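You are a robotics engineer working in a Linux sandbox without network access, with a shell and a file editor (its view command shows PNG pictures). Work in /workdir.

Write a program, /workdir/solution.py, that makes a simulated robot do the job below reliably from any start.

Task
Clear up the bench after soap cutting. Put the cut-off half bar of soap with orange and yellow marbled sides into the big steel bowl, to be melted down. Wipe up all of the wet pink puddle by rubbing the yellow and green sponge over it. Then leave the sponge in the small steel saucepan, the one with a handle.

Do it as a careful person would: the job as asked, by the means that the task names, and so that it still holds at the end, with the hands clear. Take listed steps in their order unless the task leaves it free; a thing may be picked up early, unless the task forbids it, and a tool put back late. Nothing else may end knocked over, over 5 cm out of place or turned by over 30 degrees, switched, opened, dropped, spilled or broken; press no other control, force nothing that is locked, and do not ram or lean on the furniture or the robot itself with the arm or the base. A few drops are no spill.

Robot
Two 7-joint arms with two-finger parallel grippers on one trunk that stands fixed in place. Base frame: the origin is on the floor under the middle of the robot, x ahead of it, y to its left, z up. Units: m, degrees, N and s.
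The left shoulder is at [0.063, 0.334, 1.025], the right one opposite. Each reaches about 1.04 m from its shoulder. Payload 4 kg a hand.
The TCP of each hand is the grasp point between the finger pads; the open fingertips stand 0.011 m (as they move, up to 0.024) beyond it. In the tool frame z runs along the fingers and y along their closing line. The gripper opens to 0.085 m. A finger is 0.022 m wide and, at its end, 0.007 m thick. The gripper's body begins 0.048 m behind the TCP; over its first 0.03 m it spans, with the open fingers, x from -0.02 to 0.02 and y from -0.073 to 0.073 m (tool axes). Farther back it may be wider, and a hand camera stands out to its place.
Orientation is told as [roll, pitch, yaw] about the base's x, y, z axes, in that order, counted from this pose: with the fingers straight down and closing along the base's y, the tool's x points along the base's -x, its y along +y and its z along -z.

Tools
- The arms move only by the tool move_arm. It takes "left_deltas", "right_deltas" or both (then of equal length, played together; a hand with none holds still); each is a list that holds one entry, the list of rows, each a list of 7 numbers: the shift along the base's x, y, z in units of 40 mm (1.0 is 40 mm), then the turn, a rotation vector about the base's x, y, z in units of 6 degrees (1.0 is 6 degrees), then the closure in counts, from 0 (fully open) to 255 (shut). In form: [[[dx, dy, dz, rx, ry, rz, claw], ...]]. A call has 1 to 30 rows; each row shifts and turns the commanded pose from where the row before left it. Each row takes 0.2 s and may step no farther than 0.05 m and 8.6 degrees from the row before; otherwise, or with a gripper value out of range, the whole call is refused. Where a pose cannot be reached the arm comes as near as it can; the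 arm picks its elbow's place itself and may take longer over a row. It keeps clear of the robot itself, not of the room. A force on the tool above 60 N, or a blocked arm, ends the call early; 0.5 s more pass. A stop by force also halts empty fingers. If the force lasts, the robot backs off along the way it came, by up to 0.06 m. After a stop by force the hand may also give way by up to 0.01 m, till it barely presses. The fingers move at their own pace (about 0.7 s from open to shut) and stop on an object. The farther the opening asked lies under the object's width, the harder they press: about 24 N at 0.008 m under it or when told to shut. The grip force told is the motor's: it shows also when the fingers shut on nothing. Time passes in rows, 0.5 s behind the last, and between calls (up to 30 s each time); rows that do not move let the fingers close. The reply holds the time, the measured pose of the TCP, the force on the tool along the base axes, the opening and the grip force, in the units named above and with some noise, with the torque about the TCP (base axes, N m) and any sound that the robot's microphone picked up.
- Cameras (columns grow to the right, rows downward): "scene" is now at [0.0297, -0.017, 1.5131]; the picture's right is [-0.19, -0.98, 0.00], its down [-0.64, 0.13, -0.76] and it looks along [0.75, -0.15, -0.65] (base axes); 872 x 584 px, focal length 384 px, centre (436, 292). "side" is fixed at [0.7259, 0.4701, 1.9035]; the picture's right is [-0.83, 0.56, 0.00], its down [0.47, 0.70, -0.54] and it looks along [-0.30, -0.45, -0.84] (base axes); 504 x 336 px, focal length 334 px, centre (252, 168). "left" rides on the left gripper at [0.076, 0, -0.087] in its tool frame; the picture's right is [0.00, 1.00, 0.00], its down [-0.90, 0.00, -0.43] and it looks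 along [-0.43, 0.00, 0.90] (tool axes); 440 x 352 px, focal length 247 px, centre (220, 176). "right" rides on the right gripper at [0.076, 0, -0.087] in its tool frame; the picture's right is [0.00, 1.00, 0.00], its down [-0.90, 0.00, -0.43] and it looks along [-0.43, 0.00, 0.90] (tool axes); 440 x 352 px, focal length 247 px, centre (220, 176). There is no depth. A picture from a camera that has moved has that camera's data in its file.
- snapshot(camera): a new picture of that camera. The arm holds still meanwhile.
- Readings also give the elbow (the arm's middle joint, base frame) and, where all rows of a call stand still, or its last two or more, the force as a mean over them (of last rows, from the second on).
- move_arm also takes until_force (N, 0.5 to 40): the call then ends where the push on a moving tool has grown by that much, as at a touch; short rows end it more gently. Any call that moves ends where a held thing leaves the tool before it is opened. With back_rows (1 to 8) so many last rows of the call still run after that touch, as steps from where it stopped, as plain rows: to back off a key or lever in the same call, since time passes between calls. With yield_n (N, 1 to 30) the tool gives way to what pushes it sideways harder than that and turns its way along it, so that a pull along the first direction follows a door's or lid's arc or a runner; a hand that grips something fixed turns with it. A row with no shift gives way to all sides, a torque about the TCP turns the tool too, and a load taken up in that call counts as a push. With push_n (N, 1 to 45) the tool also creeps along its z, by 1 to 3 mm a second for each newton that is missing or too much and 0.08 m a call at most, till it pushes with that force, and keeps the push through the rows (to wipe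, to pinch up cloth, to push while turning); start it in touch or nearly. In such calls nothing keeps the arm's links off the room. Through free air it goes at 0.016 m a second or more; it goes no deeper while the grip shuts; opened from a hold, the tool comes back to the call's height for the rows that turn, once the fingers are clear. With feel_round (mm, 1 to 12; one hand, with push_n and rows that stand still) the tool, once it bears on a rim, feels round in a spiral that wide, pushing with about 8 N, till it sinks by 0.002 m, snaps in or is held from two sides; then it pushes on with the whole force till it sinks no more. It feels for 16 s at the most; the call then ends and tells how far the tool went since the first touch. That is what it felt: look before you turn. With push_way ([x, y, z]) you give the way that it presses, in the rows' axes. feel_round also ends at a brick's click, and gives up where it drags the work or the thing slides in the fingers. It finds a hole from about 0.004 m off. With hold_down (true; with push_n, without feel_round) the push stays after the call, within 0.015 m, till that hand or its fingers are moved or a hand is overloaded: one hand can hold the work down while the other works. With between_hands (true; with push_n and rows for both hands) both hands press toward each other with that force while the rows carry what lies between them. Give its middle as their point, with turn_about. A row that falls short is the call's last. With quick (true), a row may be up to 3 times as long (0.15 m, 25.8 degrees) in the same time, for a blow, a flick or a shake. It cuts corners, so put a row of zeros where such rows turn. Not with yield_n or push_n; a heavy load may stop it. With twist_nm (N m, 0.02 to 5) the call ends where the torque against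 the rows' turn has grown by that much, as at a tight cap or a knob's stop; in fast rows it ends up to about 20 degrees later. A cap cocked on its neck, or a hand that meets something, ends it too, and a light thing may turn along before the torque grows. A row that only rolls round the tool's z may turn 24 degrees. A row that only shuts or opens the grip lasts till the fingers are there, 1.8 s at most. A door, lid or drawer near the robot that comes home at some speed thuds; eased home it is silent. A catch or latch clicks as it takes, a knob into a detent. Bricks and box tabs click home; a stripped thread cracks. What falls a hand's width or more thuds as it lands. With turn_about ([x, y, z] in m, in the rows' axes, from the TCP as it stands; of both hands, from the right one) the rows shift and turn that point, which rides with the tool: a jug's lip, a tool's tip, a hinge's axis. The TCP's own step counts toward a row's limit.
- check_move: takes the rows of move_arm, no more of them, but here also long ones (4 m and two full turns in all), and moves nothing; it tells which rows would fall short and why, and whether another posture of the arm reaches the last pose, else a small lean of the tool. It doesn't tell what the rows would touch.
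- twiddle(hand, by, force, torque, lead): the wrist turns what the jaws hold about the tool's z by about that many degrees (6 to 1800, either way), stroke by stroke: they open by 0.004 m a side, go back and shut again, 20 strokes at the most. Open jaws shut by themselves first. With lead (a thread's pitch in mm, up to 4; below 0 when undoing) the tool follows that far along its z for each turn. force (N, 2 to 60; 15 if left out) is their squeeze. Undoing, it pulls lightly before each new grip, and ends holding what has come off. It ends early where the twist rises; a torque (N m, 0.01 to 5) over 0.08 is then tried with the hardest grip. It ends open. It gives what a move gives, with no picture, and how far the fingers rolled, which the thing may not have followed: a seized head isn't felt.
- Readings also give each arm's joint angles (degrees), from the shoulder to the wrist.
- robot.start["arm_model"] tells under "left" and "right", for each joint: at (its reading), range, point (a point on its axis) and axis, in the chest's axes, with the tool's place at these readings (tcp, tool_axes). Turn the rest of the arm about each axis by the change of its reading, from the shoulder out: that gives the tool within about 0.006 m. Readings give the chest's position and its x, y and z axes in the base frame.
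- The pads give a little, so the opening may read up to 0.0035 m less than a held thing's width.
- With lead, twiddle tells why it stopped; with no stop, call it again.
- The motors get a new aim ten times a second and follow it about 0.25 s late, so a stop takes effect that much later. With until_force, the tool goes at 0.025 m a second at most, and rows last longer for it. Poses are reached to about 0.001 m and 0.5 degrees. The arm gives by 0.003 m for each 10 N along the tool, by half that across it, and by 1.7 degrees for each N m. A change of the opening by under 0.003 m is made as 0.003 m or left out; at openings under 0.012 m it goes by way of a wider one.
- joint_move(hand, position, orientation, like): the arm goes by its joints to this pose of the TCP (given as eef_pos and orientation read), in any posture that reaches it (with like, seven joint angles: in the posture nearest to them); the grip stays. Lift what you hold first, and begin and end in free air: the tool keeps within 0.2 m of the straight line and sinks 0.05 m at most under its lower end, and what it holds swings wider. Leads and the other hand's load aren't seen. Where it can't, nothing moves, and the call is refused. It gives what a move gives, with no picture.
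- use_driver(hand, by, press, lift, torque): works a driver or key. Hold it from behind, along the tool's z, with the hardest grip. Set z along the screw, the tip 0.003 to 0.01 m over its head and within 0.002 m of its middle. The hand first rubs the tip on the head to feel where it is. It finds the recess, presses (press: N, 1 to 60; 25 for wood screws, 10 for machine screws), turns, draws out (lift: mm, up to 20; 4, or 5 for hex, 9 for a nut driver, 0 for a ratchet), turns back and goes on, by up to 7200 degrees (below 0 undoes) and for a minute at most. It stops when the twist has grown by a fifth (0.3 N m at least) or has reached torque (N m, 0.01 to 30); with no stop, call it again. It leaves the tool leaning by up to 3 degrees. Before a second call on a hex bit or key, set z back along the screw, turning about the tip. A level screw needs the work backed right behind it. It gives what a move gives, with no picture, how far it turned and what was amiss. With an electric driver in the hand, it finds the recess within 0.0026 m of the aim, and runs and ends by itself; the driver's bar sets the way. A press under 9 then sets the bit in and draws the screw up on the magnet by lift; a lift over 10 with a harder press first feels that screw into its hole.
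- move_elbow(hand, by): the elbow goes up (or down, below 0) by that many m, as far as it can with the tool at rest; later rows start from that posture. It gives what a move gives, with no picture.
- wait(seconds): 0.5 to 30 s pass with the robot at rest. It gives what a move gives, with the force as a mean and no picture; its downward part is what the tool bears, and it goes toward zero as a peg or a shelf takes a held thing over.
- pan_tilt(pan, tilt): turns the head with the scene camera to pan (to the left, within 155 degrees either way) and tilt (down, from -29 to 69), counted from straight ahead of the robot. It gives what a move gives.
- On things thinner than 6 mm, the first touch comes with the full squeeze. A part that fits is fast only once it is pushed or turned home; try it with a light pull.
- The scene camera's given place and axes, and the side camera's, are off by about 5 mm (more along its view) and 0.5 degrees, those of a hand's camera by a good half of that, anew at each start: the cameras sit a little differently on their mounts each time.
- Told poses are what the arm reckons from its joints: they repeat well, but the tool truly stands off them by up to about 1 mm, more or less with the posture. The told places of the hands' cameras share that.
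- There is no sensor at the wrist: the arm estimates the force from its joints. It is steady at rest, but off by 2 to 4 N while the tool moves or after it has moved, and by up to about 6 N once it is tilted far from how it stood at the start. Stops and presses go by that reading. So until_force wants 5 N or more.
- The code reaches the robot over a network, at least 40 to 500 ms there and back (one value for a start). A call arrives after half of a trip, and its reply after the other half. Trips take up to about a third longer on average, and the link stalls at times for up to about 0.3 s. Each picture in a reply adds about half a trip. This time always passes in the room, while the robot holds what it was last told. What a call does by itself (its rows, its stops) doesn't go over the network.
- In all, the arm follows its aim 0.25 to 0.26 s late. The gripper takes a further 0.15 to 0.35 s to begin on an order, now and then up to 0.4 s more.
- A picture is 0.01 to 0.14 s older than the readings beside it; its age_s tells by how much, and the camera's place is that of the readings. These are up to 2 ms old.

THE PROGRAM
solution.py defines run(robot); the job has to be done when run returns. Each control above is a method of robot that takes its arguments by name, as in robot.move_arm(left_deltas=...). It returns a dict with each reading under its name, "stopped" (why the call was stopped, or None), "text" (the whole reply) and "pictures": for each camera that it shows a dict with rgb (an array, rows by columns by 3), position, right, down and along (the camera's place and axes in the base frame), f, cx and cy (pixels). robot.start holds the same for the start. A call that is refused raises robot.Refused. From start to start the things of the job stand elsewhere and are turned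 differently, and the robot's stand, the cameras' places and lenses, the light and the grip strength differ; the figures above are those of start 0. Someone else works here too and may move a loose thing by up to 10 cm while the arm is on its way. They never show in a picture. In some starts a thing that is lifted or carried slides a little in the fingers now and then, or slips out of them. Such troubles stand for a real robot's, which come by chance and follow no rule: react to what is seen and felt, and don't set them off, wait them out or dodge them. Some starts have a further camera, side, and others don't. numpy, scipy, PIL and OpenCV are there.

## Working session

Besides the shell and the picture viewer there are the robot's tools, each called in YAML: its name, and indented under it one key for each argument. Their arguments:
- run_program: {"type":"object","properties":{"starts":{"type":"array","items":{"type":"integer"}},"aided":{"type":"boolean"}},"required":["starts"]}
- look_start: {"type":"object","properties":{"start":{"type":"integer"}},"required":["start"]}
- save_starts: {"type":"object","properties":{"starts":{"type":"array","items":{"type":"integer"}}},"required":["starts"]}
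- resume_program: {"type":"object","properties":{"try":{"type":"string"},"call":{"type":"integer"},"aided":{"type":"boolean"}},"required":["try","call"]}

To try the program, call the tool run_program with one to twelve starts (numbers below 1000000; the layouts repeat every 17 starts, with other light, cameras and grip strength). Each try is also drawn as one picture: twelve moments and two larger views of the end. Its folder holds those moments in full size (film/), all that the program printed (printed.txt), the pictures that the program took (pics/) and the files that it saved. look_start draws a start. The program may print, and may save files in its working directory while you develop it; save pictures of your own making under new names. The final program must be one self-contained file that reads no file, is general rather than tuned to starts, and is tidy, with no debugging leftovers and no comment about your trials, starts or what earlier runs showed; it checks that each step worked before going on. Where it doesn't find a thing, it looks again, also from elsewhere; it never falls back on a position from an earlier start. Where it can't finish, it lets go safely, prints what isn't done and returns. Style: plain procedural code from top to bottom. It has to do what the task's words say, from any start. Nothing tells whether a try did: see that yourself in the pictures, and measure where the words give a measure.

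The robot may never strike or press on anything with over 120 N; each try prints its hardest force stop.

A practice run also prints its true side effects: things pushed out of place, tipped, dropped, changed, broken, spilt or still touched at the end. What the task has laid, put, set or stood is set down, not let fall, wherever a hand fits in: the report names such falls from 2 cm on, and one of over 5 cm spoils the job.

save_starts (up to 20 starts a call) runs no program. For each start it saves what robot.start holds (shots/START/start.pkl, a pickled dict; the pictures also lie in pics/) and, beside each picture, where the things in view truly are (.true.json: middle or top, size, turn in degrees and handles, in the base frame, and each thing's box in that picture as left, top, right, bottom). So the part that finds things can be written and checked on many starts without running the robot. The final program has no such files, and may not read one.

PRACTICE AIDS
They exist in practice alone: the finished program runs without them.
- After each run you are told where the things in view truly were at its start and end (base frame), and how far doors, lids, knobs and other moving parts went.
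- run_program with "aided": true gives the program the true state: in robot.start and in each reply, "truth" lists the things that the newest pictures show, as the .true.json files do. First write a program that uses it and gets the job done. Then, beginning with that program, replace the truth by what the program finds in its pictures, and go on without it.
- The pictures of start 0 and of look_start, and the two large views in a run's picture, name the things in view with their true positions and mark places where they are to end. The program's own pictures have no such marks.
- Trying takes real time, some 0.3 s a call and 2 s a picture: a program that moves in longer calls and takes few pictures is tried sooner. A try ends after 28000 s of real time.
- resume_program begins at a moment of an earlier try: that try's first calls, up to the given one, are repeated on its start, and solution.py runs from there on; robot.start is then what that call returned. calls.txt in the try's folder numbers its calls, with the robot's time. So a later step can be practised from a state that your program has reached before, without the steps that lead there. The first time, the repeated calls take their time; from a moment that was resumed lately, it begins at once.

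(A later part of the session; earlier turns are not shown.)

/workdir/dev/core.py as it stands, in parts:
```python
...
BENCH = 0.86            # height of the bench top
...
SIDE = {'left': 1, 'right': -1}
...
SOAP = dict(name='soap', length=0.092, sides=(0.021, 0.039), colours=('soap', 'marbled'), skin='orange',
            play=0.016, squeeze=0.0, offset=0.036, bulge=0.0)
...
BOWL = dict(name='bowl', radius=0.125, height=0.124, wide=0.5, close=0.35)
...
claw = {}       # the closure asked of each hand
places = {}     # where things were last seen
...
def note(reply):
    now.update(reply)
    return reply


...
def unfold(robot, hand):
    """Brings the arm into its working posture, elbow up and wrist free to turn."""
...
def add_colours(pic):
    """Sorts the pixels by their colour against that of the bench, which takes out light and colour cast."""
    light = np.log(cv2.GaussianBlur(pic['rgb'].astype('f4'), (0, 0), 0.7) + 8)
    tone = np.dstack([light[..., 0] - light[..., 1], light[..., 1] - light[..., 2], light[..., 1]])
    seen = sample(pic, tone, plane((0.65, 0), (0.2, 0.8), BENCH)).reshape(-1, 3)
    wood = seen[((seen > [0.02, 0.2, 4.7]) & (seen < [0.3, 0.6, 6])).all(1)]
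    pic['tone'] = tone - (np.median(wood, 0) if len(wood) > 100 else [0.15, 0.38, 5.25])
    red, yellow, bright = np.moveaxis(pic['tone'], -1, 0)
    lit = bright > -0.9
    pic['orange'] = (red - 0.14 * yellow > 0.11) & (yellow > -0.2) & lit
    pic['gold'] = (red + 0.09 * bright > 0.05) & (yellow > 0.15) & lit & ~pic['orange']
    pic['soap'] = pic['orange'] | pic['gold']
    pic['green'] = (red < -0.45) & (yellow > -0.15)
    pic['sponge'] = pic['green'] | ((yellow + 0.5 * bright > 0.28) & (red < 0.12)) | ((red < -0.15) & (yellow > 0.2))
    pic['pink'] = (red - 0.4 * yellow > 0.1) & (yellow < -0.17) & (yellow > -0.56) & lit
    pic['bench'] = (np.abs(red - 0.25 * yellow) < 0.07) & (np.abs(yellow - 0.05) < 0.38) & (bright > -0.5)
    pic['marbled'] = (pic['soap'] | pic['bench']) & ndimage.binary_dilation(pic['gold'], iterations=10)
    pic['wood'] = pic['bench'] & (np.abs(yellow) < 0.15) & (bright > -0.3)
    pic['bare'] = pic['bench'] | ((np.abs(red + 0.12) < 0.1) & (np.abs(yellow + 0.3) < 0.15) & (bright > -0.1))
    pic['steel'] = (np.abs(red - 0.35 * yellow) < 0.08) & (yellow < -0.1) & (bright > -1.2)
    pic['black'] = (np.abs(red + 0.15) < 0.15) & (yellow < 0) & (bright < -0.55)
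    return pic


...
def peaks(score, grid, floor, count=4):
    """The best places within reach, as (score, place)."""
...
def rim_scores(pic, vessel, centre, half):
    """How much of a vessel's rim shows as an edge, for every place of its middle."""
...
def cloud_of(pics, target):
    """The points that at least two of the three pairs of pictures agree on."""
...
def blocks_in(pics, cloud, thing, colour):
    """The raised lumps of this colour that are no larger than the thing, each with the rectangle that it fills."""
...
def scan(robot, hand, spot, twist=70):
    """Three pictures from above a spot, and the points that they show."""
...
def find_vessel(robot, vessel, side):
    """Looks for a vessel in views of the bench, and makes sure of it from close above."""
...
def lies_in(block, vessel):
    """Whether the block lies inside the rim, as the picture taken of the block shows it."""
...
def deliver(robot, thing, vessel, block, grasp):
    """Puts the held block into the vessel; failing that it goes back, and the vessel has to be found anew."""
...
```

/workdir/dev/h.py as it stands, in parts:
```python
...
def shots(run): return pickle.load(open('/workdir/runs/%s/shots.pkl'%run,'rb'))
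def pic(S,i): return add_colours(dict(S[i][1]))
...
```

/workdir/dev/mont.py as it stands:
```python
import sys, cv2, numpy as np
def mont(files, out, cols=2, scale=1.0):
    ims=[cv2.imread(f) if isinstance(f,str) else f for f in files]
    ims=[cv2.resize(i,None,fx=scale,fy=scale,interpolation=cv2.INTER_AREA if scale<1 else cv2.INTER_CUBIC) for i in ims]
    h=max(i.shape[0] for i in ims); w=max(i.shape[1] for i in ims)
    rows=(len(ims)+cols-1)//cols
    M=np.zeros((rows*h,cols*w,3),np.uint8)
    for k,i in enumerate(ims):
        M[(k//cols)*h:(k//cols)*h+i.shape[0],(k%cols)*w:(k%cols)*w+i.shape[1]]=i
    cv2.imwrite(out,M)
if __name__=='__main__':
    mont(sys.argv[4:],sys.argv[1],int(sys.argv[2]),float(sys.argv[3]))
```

```bash
cd /workdir/dev && sed -n 680,1000p core.py
```

```text
def still_there(robot, block):
    score, centre, yaw = match_top(look(robot, block['hand']), block, 0.04)
    along, across = np.abs((centre - block['centre']) @ unit([block['yaw'], block['yaw'] + 90]))
    return score > 0.25 and along < 0.012 and across < 0.009 and abs(yaw - block['yaw']) < 13


def pick(robot, thing, block, failed):
    """Takes the block and lifts it; gives the grasp, or None. Failed lists where and why earlier picks ended."""
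    hand = block['hand']
    before = [reason for place, reason in failed if np.linalg.norm(block['centre'] - place) < 0.005]
    grasp = plan_grasp(thing, block, 3 if 'blocked' in before else 1)
    spot, yaw, tilt, back = (grasp[key] for key in ('spot', 'yaw', 'tilt', 'back'))
    if (grasp['room'] < -0.004 or before.count('blocked') > 1) and before.count('slid') < 2:
        failed.append((block['centre'], 'slid'))
        slide_clear(robot, thing, block)
        return None
    above = spot + back * 0.075
    if not travel(robot, hand, above[:2], yaw, max(HOVER, above[2])):
        return None
    grip(robot, hand, grasp['opening'])
    for goal, options in ((above, dict(step=0.025)), (spot, dict(step=0.01, until_force=7))):
        move(robot, hand, goal, yaw, tilt, **options)
        blocked = pose(hand)[0][2] > goal[2] + 0.008
        if blocked or not (before.count('gone') > 1 or still_there(robot, block)):
            failed.append((block['centre'], 'blocked' if blocked else 'gone'))
            move(robot, hand, above, yaw, tilt, step=0.02)
            return None
    grip(robot, hand, thing['squeeze'] * block['width'])
    if not holding(hand):
        grip(robot, hand, grasp['opening'])
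    if move(robot, hand, above, yaw, tilt, step=0.015):
        rise(robot, hand)
    return grasp if holding(hand) else None


def offset_in_hand(pic, block, grasp):
    """How far ahead of the TCP the middle of the held block sits, judged by its end nearest to the camera."""
    spot, turn, _ = pose(block['hand'])
    along = np.arange(-0.09, 0.02, 0.001)
    line = spot + turn.apply([[a, 0, block['height'] - grasp['hang'] - 0.003] for a in along])
    seen = ndimage.binary_opening(sample(pic, pic[block['colour']], line[None])[0] > 0.5, iterations=4)
    offset = along[seen.argmax()] + block['length'] / 2 + block['bulge']
    return offset if seen.any() and abs(offset - grasp['offset']) < 0.025 else grasp['offset']


def find_rim(pic, vessel, half, floor):
    """The middle of the vessel's rim, looked for round its last place, or None."""
    hits = peaks(*rim_scores(pic, vessel, places[vessel['name']], half), floor, 1)
    return hits[0][1] if hits else None


def hover_over(robot, hand, vessel):
    """Brings the hand to where its camera has the rim in view, and measures the rim from there."""
    misses = 0
    for attempt in range(4):
        spot = places[vessel['name']]
        yaw = yaw_of(hand, spot, 110 - 50 * misses)
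        if misses > 1 or np.linalg.norm(spot - shoulder(hand)) > REACH + 0.05:
            break
        if not travel(robot, hand, spot + (0.05 * unit(yaw) if vessel is PAN else 0), yaw, HOVER + 0.03):
            break
        pic = look(robot, hand)
        centre = find_rim(pic, vessel, 0.12, vessel['close'])
        if centre is None:
            misses += 1
            follow_vessels(head_look(robot, spot))
            continue
        places[vessel['name']] = centre
        if np.linalg.norm(centre - spot) < 0.03:
            return pic
    return None


def find_vessel(robot, vessel, side):
    """Looks for a vessel in views of the bench, and makes sure of it from close above."""
    tried = []
    for pic in views(robot, side):
        for _, spot in spot_vessel(pic, vessel):
            if is_new(spot, tried):
                note_vessel(pic, vessel, spot)
                park(robot)
                if hover_over(robot, nearer_hand(spot), vessel):
                    return True
                del places[vessel['name']]
    return False


def put_in(robot, vessel, block, grasp):
    """Sets the held block down on the floor of the vessel; tells whether it was let go there."""
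    hand = block['hand']
    floor = BENCH + 0.005 + grasp['hang']
    tilt = (0, grasp['tilt'][1] / 2)
    for attempt in range(4):
        pic = hover_over(robot, hand, vessel)
        if pic is None or not holding(hand):
            return False
        centre, yaw = places[vessel['name']], pose(hand)[2]
        spot = centre - np.clip(offset_in_hand(pic, block, grasp), -0.03, 0.018) * unit(yaw)
        move(robot, hand, [*spot, HOVER + 0.01], yaw, tilt)
        move(robot, hand, [*spot, floor + vessel['height'] + 0.015], yaw, tilt, step=0.02)
        if vessel is PAN and attempt < 3:
            seen = find_rim(look(robot, hand), vessel, 0.04, 0.35)
            if seen is None or np.linalg.norm(seen - centre) > 0.008:
                continue
            spot = spot + (seen - centre) / 2
        if not holding(hand):
            return False
        touched = touch_down(robot, hand, np.array([*spot, floor]), yaw, tilt)
        height = pose(hand)[0][2]
        if not holding(hand):
            return False
        if touched and height < floor + vessel['height'] / 2:
            if vessel is PAN:
                move(robot, hand, [*spot, max(height + 0.004, BENCH + 0.048)], yaw, tilt)
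            grip(robot, hand, min(block['width'] + 0.024, 0.081))
            move(robot, hand, [*spot, HOVER], yaw, step=0.015)
            return True
    return False


def lies_in(block, vessel):
    """Whether the block lies inside the rim, as the picture taken of the block shows it."""
    name = vessel['name']
    if name not in places or np.linalg.norm(block['centre'] - places[name]) > vessel['radius'] + 0.1:
        return False
    centre = find_rim(block['pic'], vessel, 0.12, 0.46)
    if centre is not None:
        places[name] = centre
    inside = np.linalg.norm(block['centre'] - places[name]) < 0.7 * vessel['radius']
    return inside and block['top'] < BENCH + vessel['height'] + 0.01


def put_back(robot, hand, grasp):
    """Sets what the hand holds down where it was taken from."""
    spot, yaw, tilt = (grasp[key] for key in ('spot', 'yaw', 'tilt'))
    above = spot + 0.075 * grasp['back']
    travel(robot, hand, above[:2], yaw, HOVER + 0.03)
    move(robot, hand, above, yaw, tilt, step=0.025)
    touch_down(robot, hand, spot, yaw, tilt)
    grip(robot, hand, grasp['opening'])
    move(robot, hand, above, yaw, tilt, step=0.02)


def deliver(robot, thing, vessel, block, grasp):
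    """Puts the held block into the vessel; failing that it goes back, and the vessel has to be found anew."""
    hand = block['hand']
    if vessel['name'] in places and holding(hand):
        put_in(robot, vessel, block, grasp)
    if holding(hand):
        put_back(robot, hand, grasp)
        places.pop(vessel['name'], None)
    places[thing['name']] = pose(hand)[0][:2]


# ---------------------------------------------------------------- the puddle

def likely_puddles(pics, centre, half):
    """The cells of the pink patches that have a puddle's size and bare bench round them, best first."""
    patches = sorted(pink_patches(pics, centre, half), key=lambda patch: -patch[0] * patch[1] ** 2)
    return [cells for area, bare, cells in patches if 0.001 < area < 0.008 and bare > 0.55]


def find_puddle(robot, side):
    """The cells of the puddle, which a hand above it has to see lying flat, and the points round it."""
    tried = []
    for pic in views(robot, side):
        for spot in (cells.mean(0) for cells in likely_puddles([pic], *ZONE)):
            hand = nearer_hand(spot)
            if np.linalg.norm(spot - shoulder(hand)) < REACH and is_new(spot, tried):
                pics, cloud = scan(robot, hand, spot)
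                raised = cKDTree(cloud[cloud[:, 2] > BENCH + 0.01, :2])
                for cells in likely_puddles(pics, spot, 0.08):
                    if np.mean(raised.query(cells)[0] < 0.003) < 0.2:
                        return cells, cloud
    return None, None


def wipe(robot, hand, cells, points, offset, hang):
    """Rubs the sponge to and fro over the cells, lane by lane, with the hand turned to where it has room.

    Tells whether all strokes were made."""
    plans = []
    for twist in range(30, 331, 15):
        yaw = yaw_of(hand, cells.mean(0), twist)
        axes = unit([yaw, yaw + 90])
        low, high = (cells @ axes).min(0), (cells @ axes).max(0)
        spare = max((high[0] - low[0] + 0.024 - SPONGE['length']) / 2, 0)
        lanes = (low[0] + high[0]) / 2 - offset + np.linspace(-spare, spare, 1 + int(np.ceil(2 * spare / 0.05)))
        middle, stroke = (low[1] + high[1]) / 2, max(high[1] - low[1], 0.05)
        spots = [np.array([*axes @ [lane, middle + part * stroke], BENCH + hang])
                 for lane in lanes for part in (-0.5, 0, 0.5)]
        sponge = (offset - 0.045, offset + 0.045, 0, 0.033, -hang)
        room = min(clearance(points, spot, attitude(hand, spot, yaw), 0.044, [sponge]) for spot in spots)
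        plans.append((min(room, 0.015) - 0.002 * len(lanes) - 1e-5 * abs(twist - 110), yaw, spots[::3], stroke))
    _, yaw, starts, stroke = max(plans, key=lambda plan: plan[0])
    count = int(np.ceil(stroke / 0.011))
    ahead = np.array([*unit(yaw + 90), 0, 0, 0, 0]) * stroke / count
    if not travel(robot, hand, starts[0][:2], yaw):
        return False
    for start in starts:
        if not (move(robot, hand, start + [0, 0, 0.027], yaw, step=0.01, until_force=9) and holding(hand)):
            return False
        touch_down(robot, hand, start, yaw, step=0.004)
        if pose(hand)[0][2] > start[2] + 0.024:
            return False
        for _ in range(2):
            if not (holding(hand) and play(robot, hand, [[0] * 6] * 2 + [ahead] * count + [-ahead] * count, push_n=7)):
                return False
        move(robot, hand, [*pose(hand)[0][:2], start[2] + 0.027], yaw, step=0.01)
    return True


def puddle_left(robot, hand, cells):
    """The cells in and round the puddle that are still pink, and the hand's picture of them."""
    spot = cells.mean(0)
    yaw = yaw_of(hand, spot, 110)
    travel(robot, hand, spot + 0.06 * unit(yaw), yaw, HOVER + 0.05)
    pics = [look(robot, hand), head_look(robot, spot)]
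    follow_vessels(pics[1])
    near = cKDTree(cells)
    wet = [patch for pic in pics for _, bare, patch in pink_patches([pic], spot, 0.09)
           if bare > 0.6 and near.query(patch)[0].min() < 0.015]
    return np.vstack(wet + [np.zeros((0, 2))]), pics[0]


# ---------------------------------------------------------------- the job

def soap_into_bowl(robot):
    """Tells whether the soap lies in the bowl."""
    failed = []
    for attempt in range(ATTEMPTS + 1):
        if BOWL['name'] not in places and not find_vessel(robot, BOWL, 1):
            return False
        block = locate(robot, SOAP, 1, [places[BOWL['name']]])
        if block is None:
            return False
        if lies_in(block, BOWL):
            return True
        grasp = pick(robot, SOAP, block, failed) if attempt < ATTEMPTS else None
        if grasp:
            deliver(robot, SOAP, BOWL, block, grasp)
    return False


def wipe_and_stow(robot):
    """Tells whether the puddle is gone and whether the sponge lies in the saucepan."""
    find_vessel(robot, PAN, -1)
    cells, cloud = find_puddle(robot, -1)
    wet, wiped, rounds = cells, False, 0 if cells is None else 5
    failed = []
    for attempt in range(ATTEMPTS + 1):
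        to_wipe = rounds > 0 and not wiped
        if not (to_wipe or PAN['name'] in places or find_vessel(robot, PAN, -1)):
            break
        goals = [cells.mean(0)] if to_wipe else []
        if PAN['name'] in places:
            goals.append(places[PAN['name']])
        block = locate(robot, SPONGE, -1, goals)
        if block is None:
            break
        if not to_wipe and lies_in(block, PAN):
            return wiped, True
        hand = block['hand']
        grasp = pick(robot, SPONGE, block, failed) if attempt < ATTEMPTS else None
        if not grasp:
            continue
        offset = grasp['offset']
        while rounds and not wiped and holding(hand):
            follow_vessels(head_look(robot, cells.mean(0)))
            rounds -= 1
            if wipe(robot, hand, wet, obstacles(cloud, block), offset, grasp['hang']):
                wet, pic = puddle_left(robot, hand, cells)
                wiped, offset = not len(wet), offset_in_hand(pic, block, grasp)
        deliver(robot, SPONGE, PAN, block, grasp)
    return wiped, False


def run(robot):
    note(robot.start)
    places.clear()
    claw.update(left=0, right=0)
    for hand in SIDE:
        unfold(robot, hand)
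    if not soap_into_bowl(robot):
        print('Not done: the soap is not in the bowl.')
    wiped, stowed = wipe_and_stow(robot)
    if not wiped:
        print('Not done: the puddle is not wiped up.')
    if not stowed:
        print('Not done: the sponge is not in the saucepan.')
    park(robot)
```

```bash
cd /workdir/dev && cat h.py; echo ------; cat fb.py; echo ------; cat fl.py; echo -----; cat tail.py; ls; ls ../runs | tail -40
```

```text
import sys,pickle,glob,cv2,numpy as np
from mont import mont
import core
from core import *
def shots(run): return pickle.load(open('/workdir/runs/%s/shots.pkl'%run,'rb'))
def pic(S,i): return add_colours(dict(S[i][1]))
def proj(p,P):
    Q=np.asarray(P)-p['position']; z=Q@p['along']
    return np.stack([p['cx']+p['f']*(Q@p['right'])/z,p['cy']+p['f']*(Q@p['down'])/z],-1)
def hmap(Q,c,half=.14,grow=0):
    g=plane(c,half,0); ij=np.round((Q[:,:2]-g[0,0,:2])/CELL).astype(int); ok=(ij>=0).all(1)&(ij<g.shape[0]).all(1)
    Hm=np.full(g.shape[:2],-1.); np.maximum.at(Hm,(ij[ok,1],ij[ok,0]),Q[ok,2]-BENCH)
    if grow: Hm=cv2.dilate(Hm,np.ones((2,2)))
    col=cv2.applyColorMap(np.clip((Hm+.01)/.13*255,0,255).astype('u1'),cv2.COLORMAP_TURBO); col[Hm<-.5]=255
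    return cv2.transpose(col)[::-1,::-1]
def top(p,c,z,half=.14): return cv2.transpose(sample(p,p['rgb'],plane(c,half,z)).astype('u1')[...,::-1])[::-1,::-1]
def target(S,i):
    a,b,c=[np.array(S[k][2][S[k][0]+'_eef_pos'])[:2] for k in(i-2,i-1,i)]
    m=(a+b)/2; return m-(c-m)/9
------
from h import *
np.set_printoptions(suppress=True,linewidth=150,precision=2)
for run,i,c in (('027_start8',10,(.617,.101)),('026_start16',22,(.619,.133)),('018_start3',30,(.564,.082)),('017_start2',17,(.568,.088)),('017_start4',30,(.561,.137))):
    S=shots(run); p=[pic(S,k) for k in(i-2,i-1,i)]; t=target(S,i); cl=cloud_of(p,t)
    near=cl[(np.abs(cl[:,:2]-c)<[.015,.035]).all(1)]
    T=sample(p[0],p[0]['tone'],near[None])[0]
    print(run,len(near),np.percentile(near[:,2]-BENCH,[10,50,90]).round(3).tolist(),np.percentile(T,[10,50,90],axis=0).T.round(2).tolist(),[int((colour_share(p,k,near)>.55).sum()) for k in('soap','marbled')])
------
from ves import *
import re
def one(run):
    S=shots(run); out=[]
    for l in open('/workdir/runs/%s/out.txt'%run):
        m=re.search(r'#(\d+) scan\[\[(\S+) ([-.\d]+)',l)
        if not m or float(m[3])<-0.02: continue
        i=int(m[1]); Ps=[pic(S,k) for k in (i-2,i-1,i)]; spot=np.array([float(m[2]),float(m[3])])
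        b=best_block(Ps,cloud_of(Ps,spot),SOAP,spot)
        out.append((run[2:].replace('_start','/')+'#%d'%i,b and (b['colour'],b['length']*1e3,b['width']*1e3,(b['top']-BENCH)*1e3)))
    return out
if __name__=='__main__':
    runs=[os.path.basename(d) for d in sorted(glob.glob('/workdir/runs/01[678]_*'))]
    R=sum(Pool(2).map(one,runs),[])
    o=np.array([b[1:] for n,b in R if b and b[0]=='orange']); print('orange',len(o),np.percentile(o,[0,10,50,100],axis=0).round(0).tolist())
    print(' '.join('%s:%s'%(n,b and '%s,%d,%d,%d'%(b[0][0],*b[1:])) for n,b in R if not b or b[0]!='orange' or b[1]<75))
-----


# ---- development trace
import pickle, traceback
TRACE, SHOTS = [], []
def brief(v):
        return '{' + ' '.join('%s=%s' % (k, brief(x)) for k, x in v.items() if k in ('centre', 'yaw', 'length', 'width', 'top', 'room', 'spot', 'tilt', 'opening', 'offset', 'name')) + '}'
    if isinstance(v, (list, tuple)):
        return '[' + ' '.join(brief(x) for x in v[:6]) + ']'
    if isinstance(v, np.ndarray):
        return brief(v.tolist()) if v.size < 5 else 'arr%s' % (v.shape,)
    if isinstance(v, (float, np.floating)):
        return '%.3f' % v
    return str(v)[:30] if isinstance(v, (str, int, np.integer, bool, np.bool_, type(None))) else ''
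def traced(name):
    f = globals()[name]
    def g(*a, **k):
        if name == 'scan':
            TRACE.append('%6.1f scan #%d' % (now['t'], len(SHOTS)))
        r = f(*a, **k)
        extra = ''
        if name in ('move', 'grip') or (name == 'play' and k.get('push_n')):
            h = a[1]
            extra = ' at %s %s F%s w%.3f f%.0f %s' % (brief(now[h + '_eef_pos']), np.round(now[h + '_orientation']), np.round(now[h + '_contact_force']), now[h + '_width'], now[h + '_finger_force'], (now['stopped'] or '')[:70])
            odd = [l for l in now['text'].split('\n') if not l.startswith(('left_', 'right_', 't:', 'chest', 'head', 'stopped in')) and 'allow a turn' not in l]
            extra += ' '.join(odd)
            a = a[2:] if name != 'play' else ()
        elif name == 'play':
            return r
        elif name == 'look':
            SHOTS.append((a[1], {q: r[q] for q in ('rgb', 'position', 'right', 'down', 'along', 'f', 'cx', 'cy')}, {q: v for q, v in now.items() if q not in ('pictures', 'text')}))
            return r
        else:
            a = [x for x in a if isinstance(x, np.ndarray) and x.size < 5]
        TRACE.append('%6.1f #%d %s%s -> %s%s' % (now['t'], len(SHOTS) - 1, name, brief(a), brief(r), extra))
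        return r
    globals()[name] = g
for _n in 'move grip play look scan measure best_block plan_grasp match_top still_there pick offset_in_hand peaks put_in lies_in puddle_left follow_vessels find_vessel spot_vessel find_puddle slide_clear plan_slide'.split():
    if _n in globals():
        traced(_n)
_run = run
def run(robot):
    try:
        _run(robot)
    except Exception:
        print(traceback.format_exc()[-700:])
    finally:
        open('out.txt', 'w').write('\n'.join(TRACE))
        pickle.dump(SHOTS, open('shots.pkl', 'wb'))
a.png
aided1.py
b.png
bz.py
cal.py
cen.py
col.py
core.py
core_v15.py
core_v19.py
core_v20.py
core_v24.py
core_v25.py
ct.py
eq.py
ev.py
exp.py
fb.py
fl.py
gl.py
gr.py
h.py
ld.py
lib0.py
lib1.py
lib2.py
lib3.py
m1.png
m2.png
m3.png
mg.py
mont.py
oe.py
oe2.py
pd.py
per.py
pud.pkl
pud.py
pud2.py
pud3.py
st.py
stress.py
sv.py
t1.py
t2.py
t3.py
t4.py
t5.py
t6.py
t7.py
t8.py
t9.py
tail.py
v.py
ves.pkl
ves.py
ves2.pkl
ves2.py
019_start0
019_start1
020_start101
020_start1010
020_start1111
020_start1212
020_start202
020_start303
020_start404
020_start505
020_start606
020_start707
020_start808
020_start909
024_start1111
024_start3001
024_start3002
024_start3003
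024_start3004
024_start3005
024_start3006
024_start3007
024_start3008
024_start3009
024_start3010
024_start404
025_start4011
025_start4012
025_start4013
025_start4014
025_start4015
025_start4016
025_start4017
025_start4018
025_start4019
025_start4020
025_start4021
025_start4022
026_start16
027_start8
```

```bash
cd /workdir/dev && sed -i "s/('026_start16',22/('026_start16',20/" fb.py && python fb.py; cat > fc.py <<'E'
from h import *
ims=[]
for run,i in (('027_start8',10),('026_start16',20)):
    S=shots(run)
    for k in (i-2,i):
        p=pic(S,k); im=p['rgb'][...,::-1].copy()
        red,yellow,bright=np.moveaxis(p['tone'],-1,0)
        m=im.copy(); m[p['gold']]=(0,255,255); m[p['orange']]=(0,0,255)
        light = np.log(cv2.GaussianBlur(p['rgb'].astype('f4'), (0, 0), 0.7) + 8)
        tone = np.dstack([light[..., 0] - light[..., 1], light[..., 1] - light[..., 2], light[..., 1]])
        print(run,k,(tone-p['tone'])[0,0].round(2))
        ims.append(np.vstack([im,m]))
cv2.imwrite('m1.png',np.hstack(ims))
E
python fc.py
```

```text
027_start8 4764 [0.027, 0.028, 0.03] [[0.02, 0.08, 0.11], [0.14, 0.4, 0.55], [-0.5, -0.36, -0.26]] [3, 298]
026_start16 3032 [0.019, 0.02, 0.022] [[0.02, 0.07, 0.11], [0.17, 0.39, 0.53], [-0.23, -0.09, 0.01]] [1159, 2789]
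018_start3 5018 [0.027, 0.028, 0.028] [[0.02, 0.07, 0.11], [0.17, 0.45, 0.7], [-0.61, -0.42, -0.28]] [1443, 3676]
017_start2 4810 [0.024, 0.024, 0.026] [[0.03, 0.08, 0.12], [0.22, 0.45, 0.6], [-0.22, -0.11, -0.03]] [3597, 4810]
017_start4 4290 [0.025, 0.027, 0.029] [[0.02, 0.08, 0.11], [0.18, 0.42, 0.56], [-0.36, -0.24, -0.14]] [2310, 4214]
027_start8 8 [0.13 0.34 5.31]
027_start8 10 [0.17 0.39 5.23]
026_start16 18 [0.15 0.33 5.15]
026_start16 20 [0.16 0.33 5.21]
```

View /workdir/dev/m1.png

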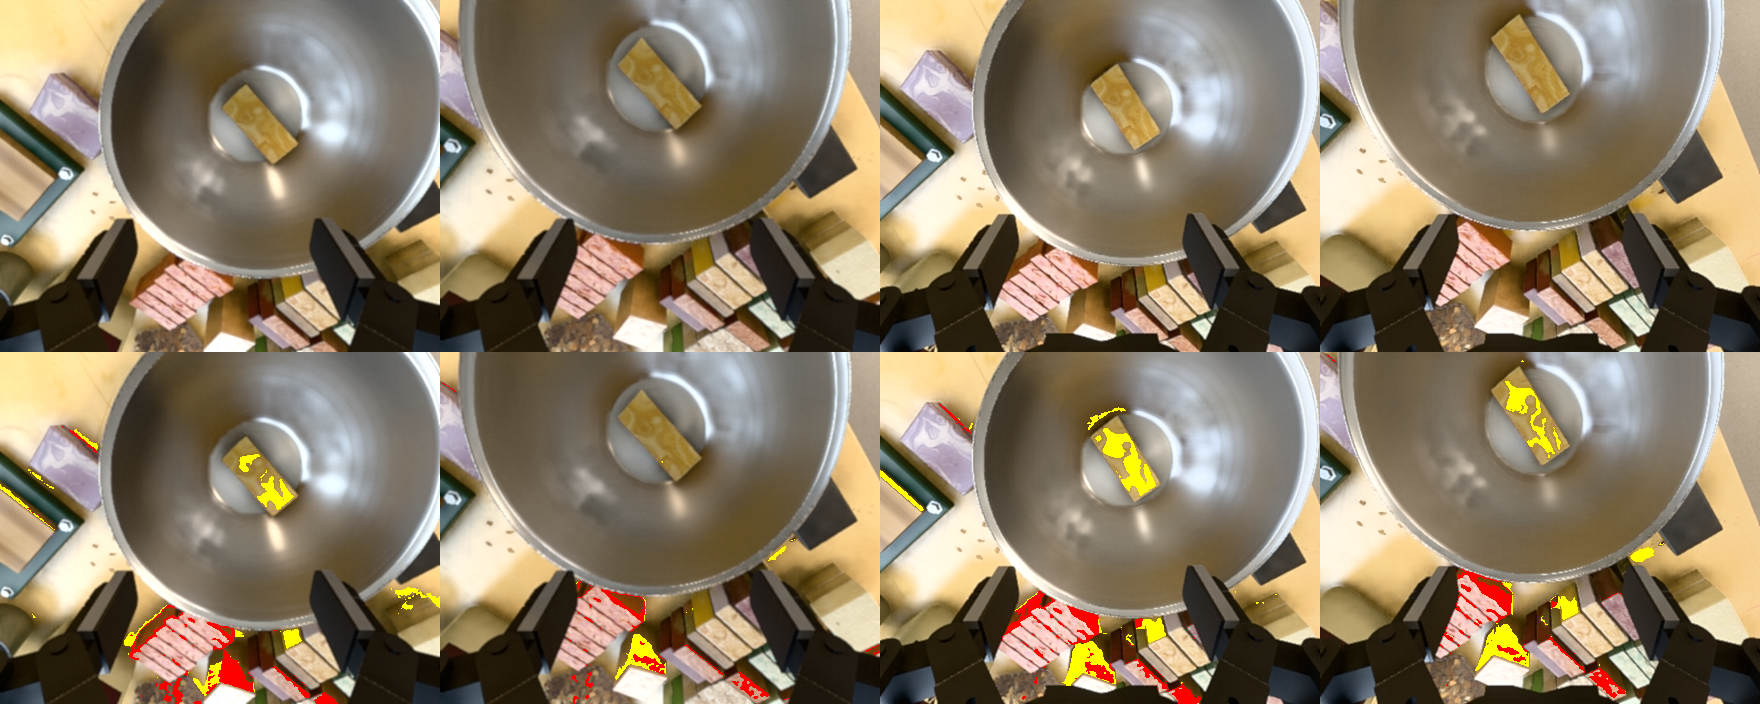

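```bash
cd /workdir/dev && cp core.py core_v27.py && python - <<'E'
s=open('core.py').read()
s=s.replace("""    pic['soap'] = pic['orange'] | pic['gold']
""","""    pic['soap'] = pic['orange'] | pic['gold']
    pic['warm'] = pic['soap'] | ((red > -0.01) & (yellow > 0.1) & lit)
""")
s=s.replace('''def soap_into_bowl(robot):
''','''def soap_shows_in_bowl(robot, hand):
    """Whether the soap has ended in the bowl; in the shade there its marbling is dull, so any warm colour counts."""
    centre = places.get(BOWL['name'])
    if centre is None or np.linalg.norm(places[SOAP['name']] - centre) > BOWL['radius']:
        return False
    pics, cloud = scan(robot, hand, centre)
    blocks = blocks_in(pics, cloud, SOAP, 'soap') + blocks_in(pics, cloud, SOAP, 'warm')
    return any(block['length'] > 0.06 and lies_in(block, BOWL) for block in blocks)


def soap_into_bowl(robot):
''')
s=s.replace("""            deliver(robot, SOAP, BOWL, block, grasp)
""","""            deliver(robot, SOAP, BOWL, block, grasp)
            if soap_shows_in_bowl(robot, block['hand']):
                return True
""")
open('core.py','w').write(s)
E
cat > wb.py <<'E'
from h import *
import re,os
from multiprocessing import Pool
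def one(run):
    try: S=shots(run)
    except Exception: return []
    out=[]; L=open('/workdir/runs/%s/out.txt'%run).read().split('\n')
    bowl=None
    for l in L:
        m=re.search(r'#(\d+) scan\[\[(\S+) ([-.\d]+)',l)
        if not m or float(m[3])<-0.02: continue
        i=int(m[1]); Ps=[pic(S,k) for k in (i-2,i-1,i)]; spot=np.array([float(m[2]),float(m[3])])
        hits=peaks(*rim_scores(Ps[0],BOWL,spot,0.14),0.4,1)
        if not hits: continue
        c=hits[0][1]; cl=cloud_of(Ps,spot)
        r={k:[(round(b['length']*1e3),round(b['width']*1e3),round((b['top']-BENCH)*1e3),len(b['points'])) for b in blocks_in(Ps,cl,SOAP,k) if np.linalg.norm(b['centre']-c)<0.0875] for k in('soap','warm')}
        out.append((run[1:].replace('_start','/')+'#%d'%i,round(np.linalg.norm(c-spot)*1e3),r))
    return out
if __name__=='__main__':
    runs=[os.path.basename(d) for d in sorted(glob.glob('/workdir/runs/01[678]_*')+glob.glob('/workdir/runs/02*_*'))]
    R=sum(Pool(2).map(one,runs),[])
    pickle.dump(R,open('wb.pkl','wb'))
    ok=lambda r,k:any(b[0]>60 for b in r[k])
    print(len(R),'both',sum(ok(r,'soap') and ok(r,'warm') for _,_,r in R))
    for n,d,r in R:
        if not(ok(r,'soap') and ok(r,'warm')): print(n,d,r)
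E
time python wb.py
```

```text
69 both 63
17/6#10 135 {'soap': [], 'warm': []}
18/16#10 135 {'soap': [], 'warm': []}
18/3#27 9 {'soap': [(23, 22, 28, 851), (36, 31, 26, 947)], 'warm': [(87, 33, 28, 6904)]}
18/3#30 14 {'soap': [(22, 20, 28, 731), (50, 23, 28, 922)], 'warm': [(87, 34, 28, 7452)]}
26/16#4 132 {'soap': [], 'warm': []}
27/8#10 7 {'soap': [], 'warm': [(86, 33, 29, 6132)]}
real	0m28.012s
user	0m47.581s
sys	0m4.482s
```

```bash
cd /workdir/dev && cat core.py > ../solution.py && cat >> ../solution.py <<'E'


def run(robot):
    note(robot.start)
    claw.update(left=0, right=0)
    for hand in SIDE:
        unfold(robot, hand)
    find_vessel(robot, BOWL, 1)
    centre = places['bowl']
    for twist in (70, 110):
        pics, cloud = scan(robot, 'left', centre, twist)
        print([(k, round(b['length'] * 1e3), round(b['width'] * 1e3), round(b['top'] - BENCH, 3), len(b['points']))
               for k in ('soap', 'warm') for b in blocks_in(pics, cloud, SOAP, k) if np.linalg.norm(b['centre'] - centre) < 0.1])
E
```

```text
(no output)
```

run_program:
  starts: [4011,4013,4015,4017,4019,4021,3002,3005]

```text
start 4011: the program ran to its end; ended at 23 s after 20 calls; force stops 0; side effects: sponge was laid on the spill, not wiped over it; picture: runs/028_start4011/film.png
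truly, at the start (base frame, m): marbled soap half bar middle [0.496, 0.459, 0.879], turned -90.0 degrees; steel mixing bowl middle [0.62, 0.14, 0.922], turned -90.0 degrees; sponge middle [0.535, -0.113, 0.876]; milk pan middle [0.546, -0.483, 0.909], turned 29.0 degrees; tar soap bar middle [0.54, 0.317, 0.9], turned -90.0 degrees; tar soap bar middle [0.536, 0.311, 0.873], turned -90.0 degrees
truly, at the end (base frame, m): marbled soap half bar middle [0.496, 0.459, 0.879], turned -90.0 degrees; steel mixing bowl middle [0.62, 0.14, 0.922], turned -90.0 degrees; sponge middle [0.535, -0.113, 0.876]; milk pan middle [0.546, -0.483, 0.909], turned 29.0 degrees; tar soap bar middle [0.54, 0.317, 0.9], turned -90.0 degrees; tar soap bar middle [0.536, 0.311, 0.873], turned -90.0 degrees; charcoal soap bar middle [0.63, 0.399, 0.893], turned -90.0 degrees; plum soap bar middle [0.665, 0.401, 0.894], turned -90.0 degrees; butter soap bar middle [0.694, 0.395, 0.894], turned -90.0 degrees; madder soap bar middle [0.816, 0.271, 0.882], turned -90.0 degrees; butter soap bar middle [0.725, 0.399, 0.894], turned -90.0 degrees; madder soap bar middle [0.842, 0.264, 0.883], turned -90.0 degrees; herb soap slice middle [0.752, 0.405, 0.893], turned -90.0 degrees; fresh lavender soap bar middle [0.775, 0.0, 0.872], turned -86.0 degrees; soap flake middle [0.846, 0.128, 0.861], turned 4.0 degrees; plain soap bar middle [0.579, 0.473, 0.929], turned -90.0 degrees
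truly, parts that move: press ram slides from 0 (shut) to 38 (open) mm: -0 at the start, -0 to -0 on the way, -0 at the end; press lever turns from 0 (shut) to 90 (open) degrees: -0 at the start, -0 to -0 on the way, -0 at the end
[]
[]

start 4013: the program ran to its end; ended at 27 s after 20 calls; force stops 0; side effects: sponge was laid on the spill, not wiped over it; picture: runs/028_start4013/film.png
truly, at the start (base frame, m): marbled soap half bar middle [0.431, 0.471, 0.879], turned -95.0 degrees; steel mixing bowl middle [0.57, 0.09, 0.922], turned -90.0 degrees; sponge middle [0.465, -0.142, 0.876]; milk pan middle [0.521, -0.418, 0.909], turned -142.0 degrees; tar soap bar middle [0.49, 0.267, 0.9], turned -90.0 degrees; tar soap bar middle [0.486, 0.261, 0.873], turned -90.0 degrees; plain soap bar middle [0.529, 0.423, 0.929], turned -90.0 degrees; charcoal soap bar middle [0.58, 0.349, 0.893], turned -90.0 degrees; plum soap bar middle [0.615, 0.351, 0.894], turned -90.0 degrees; plain soap bar middle [0.527, 0.44, 0.9], turned -90.0 degrees
truly, at the end (base frame, m): marbled soap half bar middle [0.431, 0.471, 0.879], turned -95.0 degrees; steel mixing bowl middle [0.57, 0.09, 0.922], turned -90.0 degrees; sponge middle [0.465, -0.142, 0.876]; milk pan middle [0.521, -0.418, 0.909], turned -142.0 degrees; tar soap bar middle [0.49, 0.267, 0.9], turned -90.0 degrees; tar soap bar middle [0.486, 0.261, 0.873], turned -90.0 degrees; charcoal soap bar middle [0.58, 0.349, 0.893], turned -90.0 degrees; plum soap bar middle [0.615, 0.351, 0.894], turned -90.0 degrees; butter soap bar middle [0.644, 0.345, 0.894], turned -90.0 degrees; madder soap bar middle [0.766, 0.221, 0.882], turned -90.0 degrees; butter soap bar middle [0.675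, 0.349, 0.894], turned -90.0 degrees; madder soap bar middle [0.792, 0.214, 0.883], turned -90.0 degrees; herb soap slice middle [0.702, 0.355, 0.893], turned -90.0 degrees; fresh lavender soap bar middle [0.725, -0.05, 0.872], turned -86.0 degrees; soap flake middle [0.796, 0.078, 0.861], turned 4.0 degrees; berry soap bar middle [0.726, 0.355, 0.898], turned -90.0 degrees
truly, parts that move: press ram slides from 0 (shut) to 38 (open) mm: -0 at the start, -0 to -0 on the way, -0 at the end; press lever turns from 0 (shut) to 90 (open) degrees: -0 at the start, -0 to -0 on the way, -0 at the end
[]
[]

start 4015: the program ran to its end; ended at 27 s after 20 calls; force stops 0; side effects: sponge was laid on the spill, not wiped over it; picture: runs/028_start4015/film.png
truly, at the start (base frame, m): marbled soap half bar middle [0.436, 0.47, 0.879], turned -120.0 degrees; steel mixing bowl middle [0.57, 0.09, 0.922], turned -90.0 degrees; sponge middle [0.54, -0.275, 0.876]; milk pan middle [0.505, -0.604, 0.909], turned -154.0 degrees; tar soap bar middle [0.49, 0.267, 0.9], turned -90.0 degrees; tar soap bar middle [0.486, 0.261, 0.873], turned -90.0 degrees; charcoal soap bar middle [0.58, 0.349, 0.893], turned -90.0 degrees
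truly, at the end (base frame, m): marbled soap half bar middle [0.436, 0.47, 0.879], turned -120.0 degrees; steel mixing bowl middle [0.57, 0.09, 0.922], turned -90.0 degrees; sponge middle [0.54, -0.275, 0.876]; milk pan middle [0.505, -0.604, 0.909], turned -154.0 degrees; tar soap bar middle [0.49, 0.267, 0.9], turned -90.0 degrees; tar soap bar middle [0.486, 0.261, 0.873], turned -90.0 degrees; charcoal soap bar middle [0.58, 0.349, 0.893], turned -90.0 degrees; plum soap bar middle [0.615, 0.351, 0.894], turned -90.0 degrees; butter soap bar middle [0.644, 0.345, 0.894], turned -90.0 degrees; madder soap bar middle [0.766, 0.221, 0.882], turned -90.0 degrees; butter soap bar middle [0.675, 0.349, 0.894], turned -90.0 degrees; madder soap bar middle [0.792, 0.214, 0.883], turned -90.0 degrees; herb soap slice middle [0.702, 0.355, 0.893], turned -90.0 degrees; fresh lavender soap bar middle [0.725, -0.05, 0.872], turned -86.0 degrees; soap flake middle [0.796, 0.078, 0.861], turned 4.0 degrees; berry soap bar middle [0.726, 0.355, 0.898], turned -90.0 degrees
truly, parts that move: press ram slides from 0 (shut) to 38 (open) mm: -0 at the start, -0 to -0 on the way, -0 at the end; press lever turns from 0 (shut) to 90 (open) degrees: -0 at the start, -0 to -0 on the way, -0 at the end
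[]
[]

start 4017: the program ran to its end; ended at 26 s after 20 calls; force stops 0; side effects: sponge was laid on the spill, not wiped over it; picture: runs/028_start4017/film.png
truly, at the start (base frame, m): marbled soap half bar middle [0.439, 0.426, 0.879], turned -114.0 degrees; steel mixing bowl middle [0.57, 0.09, 0.922], turned -90.0 degrees; sponge middle [0.456, -0.15, 0.876]; milk pan middle [0.512, -0.648, 0.909], turned -83.0 degrees; tar soap bar middle [0.49, 0.267, 0.9], turned -90.0 degrees; tar soap bar middle [0.486, 0.261, 0.873], turned -90.0 degrees; charcoal soap bar middle [0.579, 0.349, 0.893], turned -90.0 degrees; plain soap bar middle [0.529, 0.423, 0.929], turned -90.0 degrees; plum soap bar middle [0.615, 0.352, 0.894], turned -90.0 degrees
truly, at the end (base frame, m): marbled soap half bar middle [0.439, 0.426, 0.879], turned -114.0 degrees; steel mixing bowl middle [0.57, 0.09, 0.922], turned -90.0 degrees; sponge middle [0.456, -0.15, 0.876]; milk pan middle [0.512, -0.648, 0.909], turned -83.0 degrees; tar soap bar middle [0.49, 0.267, 0.9], turned -90.0 degrees; tar soap bar middle [0.486, 0.261, 0.873], turned -90.0 degrees; charcoal soap bar middle [0.579, 0.349, 0.893], turned -90.0 degrees; plum soap bar middle [0.615, 0.352, 0.894], turned -90.0 degrees; butter soap bar middle [0.644, 0.346, 0.894], turned -90.0 degrees; madder soap bar middle [0.766, 0.222, 0.882], turned -90.0 degrees; butter soap bar middle [0.675, 0.349, 0.894], turned -90.0 degrees; madder soap bar middle [0.792, 0.214, 0.883], turned -90.0 degrees; herb soap slice middle [0.702, 0.355, 0.893], turned -90.0 degrees; berry soap bar middle [0.726, 0.355, 0.898], turned -90.0 degrees; soap flake middle [0.796, 0.078, 0.861], turned 4.0 degrees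; madder soap bar middle [0.816, 0.218, 0.884], turned -90.0 degrees
truly, parts that move: press ram slides from 0 (shut) to 38 (open) mm: -0 at the start, -0 to -0 on the way, -0 at the end; press lever turns from 0 (shut) to 90 (open) degrees: -0 at the start, -0 to -0 on the way, -0 at the end
[]
[]

start 4019: the program ran to its end; ended at 31 s after 20 calls; force stops 0; side effects: sponge was laid on the spill, not wiped over it; picture: runs/028_start4019/film.png
truly, at the start (base frame, m): marbled soap half bar middle [0.528, 0.395, 0.879], turned -92.0 degrees; steel mixing bowl middle [0.67, 0.04, 0.922], turned -90.0 degrees; sponge middle [0.549, -0.24, 0.876]; milk pan middle [0.705, -0.513, 0.909], turned 86.0 degrees; tar soap bar middle [0.59, 0.217, 0.9], turned -90.0 degrees; tar soap bar middle [0.586, 0.211, 0.873], turned -90.0 degrees
truly, at the end (base frame, m): marbled soap half bar middle [0.528, 0.395, 0.879], turned -92.0 degrees; steel mixing bowl middle [0.67, 0.04, 0.922], turned -90.0 degrees; sponge middle [0.549, -0.24, 0.876]; milk pan middle [0.705, -0.513, 0.909], turned 86.0 degrees; tar soap bar middle [0.59, 0.217, 0.9], turned -90.0 degrees; tar soap bar middle [0.586, 0.211, 0.873], turned -90.0 degrees; charcoal soap bar middle [0.679, 0.299, 0.893], turned -90.0 degrees; plum soap bar middle [0.715, 0.302, 0.894], turned -90.0 degrees; butter soap bar middle [0.744, 0.296, 0.894], turned -90.0 degrees; madder soap bar middle [0.866, 0.172, 0.882], turned -90.0 degrees; butter soap bar middle [0.775, 0.299, 0.894], turned -90.0 degrees; madder soap bar middle [0.892, 0.164, 0.883], turned -90.0 degrees; herb soap slice middle [0.802, 0.305, 0.893], turned -90.0 degrees; berry soap bar middle [0.826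, 0.305, 0.898], turned -90.0 degrees; soap flake middle [0.896, 0.028, 0.861], turned 4.0 degrees; madder soap bar middle [0.916, 0.168, 0.884], turned -90.0 degrees
truly, parts that move: press ram slides from 0 (shut) to 38 (open) mm: -0 at the start, -0 to -0 on the way, -0 at the end; press lever turns from 0 (shut) to 90 (open) degrees: -0 at the start, -0 to -0 on the way, -0 at the end
[]
[]

start 4021: the program ran to its end; ended at 27 s after 20 calls; force stops 0; side effects: sponge was laid on the spill, not wiped over it; picture: runs/028_start4021/film.png
truly, at the start (base frame, m): marbled soap half bar middle [0.496, 0.459, 0.879], turned -90.0 degrees; steel mixing bowl middle [0.62, 0.14, 0.922], turned -90.0 degrees; sponge middle [0.634, -0.244, 0.876]; milk pan middle [0.529, -0.533, 0.909], turned -119.0 degrees; tar soap bar middle [0.54, 0.317, 0.9], turned -90.0 degrees; tar soap bar middle [0.536, 0.311, 0.873], turned -90.0 degrees
truly, at the end (base frame, m): marbled soap half bar middle [0.496, 0.459, 0.879], turned -90.0 degrees; steel mixing bowl middle [0.62, 0.14, 0.922], turned -90.0 degrees; sponge middle [0.634, -0.244, 0.876]; milk pan middle [0.529, -0.533, 0.909], turned -119.0 degrees; tar soap bar middle [0.54, 0.317, 0.9], turned -90.0 degrees; tar soap bar middle [0.536, 0.311, 0.873], turned -90.0 degrees; charcoal soap bar middle [0.63, 0.399, 0.893], turned -90.0 degrees; plum soap bar middle [0.665, 0.401, 0.894], turned -90.0 degrees; butter soap bar middle [0.694, 0.395, 0.894], turned -90.0 degrees; madder soap bar middle [0.816, 0.271, 0.882], turned -90.0 degrees; butter soap bar middle [0.725, 0.399, 0.894], turned -90.0 degrees; madder soap bar middle [0.842, 0.264, 0.883], turned -90.0 degrees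; herb soap slice middle [0.752, 0.405, 0.893], turned -90.0 degrees; fresh lavender soap bar middle [0.775, 0.0, 0.872], turned -86.0 degrees; plain soap bar middle [0.579, 0.473, 0.929], turned -90.0 degrees; soap flake middle [0.846, 0.128, 0.861], turned 4.0 degrees
truly, parts that move: press ram slides from 0 (shut) to 38 (open) mm: -0 at the start, -0 to -0 on the way, -0 at the end; press lever turns from 0 (shut) to 90 (open) degrees: -0 at the start, -0 to -0 on the way, -0 at the end
[]
[]

start 3002: the program ran to its end; ended at 30 s after 20 calls; force stops 0; side effects: sponge was laid on the spill, not wiped over it; picture: runs/028_start3002/film.png
truly, at the start (base frame, m): marbled soap half bar middle [0.469, 0.408, 0.879], turned 88.0 degrees; steel mixing bowl middle [0.62, 0.09, 0.922], turned -90.0 degrees; sponge middle [0.492, -0.204, 0.876]; milk pan middle [0.544, -0.521, 0.909], turned -129.0 degrees; tar soap bar middle [0.54, 0.267, 0.9], turned -90.0 degrees; tar soap bar middle [0.536, 0.261, 0.873], turned -90.0 degrees
truly, at the end (base frame, m): marbled soap half bar middle [0.469, 0.408, 0.879], turned 88.0 degrees; steel mixing bowl middle [0.62, 0.09, 0.922], turned -90.0 degrees; sponge middle [0.492, -0.204, 0.876]; milk pan middle [0.544, -0.521, 0.909], turned -129.0 degrees; tar soap bar middle [0.54, 0.267, 0.9], turned -90.0 degrees; tar soap bar middle [0.536, 0.261, 0.873], turned -90.0 degrees; charcoal soap bar middle [0.63, 0.349, 0.893], turned -90.0 degrees; plum soap bar middle [0.665, 0.351, 0.894], turned -90.0 degrees; butter soap bar middle [0.694, 0.345, 0.894], turned -90.0 degrees; madder soap bar middle [0.816, 0.221, 0.882], turned -90.0 degrees; butter soap bar middle [0.725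, 0.349, 0.894], turned -90.0 degrees; madder soap bar middle [0.842, 0.214, 0.883], turned -90.0 degrees; herb soap slice middle [0.752, 0.355, 0.893], turned -90.0 degrees; soap flake middle [0.828, 0.038, 0.861], turned -43.0 degrees; soap flake middle [0.846, 0.078, 0.861], turned 4.0 degrees; fresh lavender soap bar middle [0.775, -0.05, 0.872], turned -86.0 degrees
truly, parts that move: press ram slides from 0 (shut) to 38 (open) mm: -0 at the start, -0 to -0 on the way, -0 at the end; press lever turns from 0 (shut) to 90 (open) degrees: -0 at the start, -0 to -0 on the way, -0 at the end
[]
[]

start 3005: the program ran to its end; ended at 27 s after 20 calls; force stops 0; side effects: sponge was laid on the spill, not wiped over it; picture: runs/028_start3005/film.png
truly, at the start (base frame, m): marbled soap half bar middle [0.451, 0.447, 0.879], turned -87.0 degrees; steel mixing bowl middle [0.527, 0.06, 0.922], turned -84.0 degrees; sponge middle [0.455, -0.181, 0.876]; milk pan middle [0.532, -0.476, 0.909], turned -10.0 degrees; tar soap bar middle [0.49, 0.267, 0.9], turned -90.0 degrees; tar soap bar middle [0.486, 0.261, 0.873], turned -90.0 degrees; plain soap bar middle [0.529, 0.423, 0.929], turned -90.0 degrees; charcoal soap bar middle [0.579, 0.349, 0.893], turned -90.0 degrees; plum soap bar middle [0.615, 0.352, 0.894], turned -90.0 degrees
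truly, at the end (base frame, m): marbled soap half bar middle [0.451, 0.447, 0.879], turned -87.0 degrees; steel mixing bowl middle [0.527, 0.06, 0.922], turned -84.0 degrees; sponge middle [0.455, -0.181, 0.876]; milk pan middle [0.532, -0.476, 0.909], turned -10.0 degrees; tar soap bar middle [0.49, 0.267, 0.9], turned -90.0 degrees; tar soap bar middle [0.486, 0.261, 0.873], turned -90.0 degrees; charcoal soap bar middle [0.579, 0.349, 0.893], turned -90.0 degrees; fresh lavender soap bar middle [0.725, -0.05, 0.872], turned -86.0 degrees; plum soap bar middle [0.615, 0.352, 0.894], turned -90.0 degrees; soap flake middle [0.755, 0.022, 0.861], turned -121.0 degrees; butter soap bar middle [0.644, 0.346, 0.894], turned -90.0 degrees; madder soap bar middle [0.766, 0.222, 0.882], turned -90.0 degrees; soap flake middle [0.778, 0.038, 0.861], turned -43.0 degrees; butter soap bar middle [0.675, 0.349, 0.894], turned -90.0 degrees; soap flake middle [0.796, 0.078, 0.861], turned 4.0 degrees; madder soap bar middle [0.792, 0.214, 0.883], turned -90.0 degrees
truly, parts that move: press ram slides from 0 (shut) to 38 (open) mm: -0 at the start, -0 to -0 on the way, -0 at the end; press lever turns from 0 (shut) to 90 (open) degrees: -0 at the start, -0 to -0 on the way, -0 at the end
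[]
[]
```

```bash
cd /workdir && cp dev/core.py solution.py && cp dev/core.py dev/core_v29.py && python -m pyflakes solution.py 2>&1 | head; awk 'length>120' solution.py | wc -l; grep -nE "open\(|pickle|truth|print\(" solution.py; python -c "import ast;ast.parse(open('solution.py').read());print('ok')"; md5sum solution.py
```

```text
python3.13: No module named pyflakes
0
978:        print('Not done: the soap is not in the bowl.')
981:        print('Not done: the puddle is not wiped up.')
983:        print('Not done: the sponge is not in the saucepan.')
ok
fe24c738dc69229ca04fbf8e8cbd3550  solution.py
```

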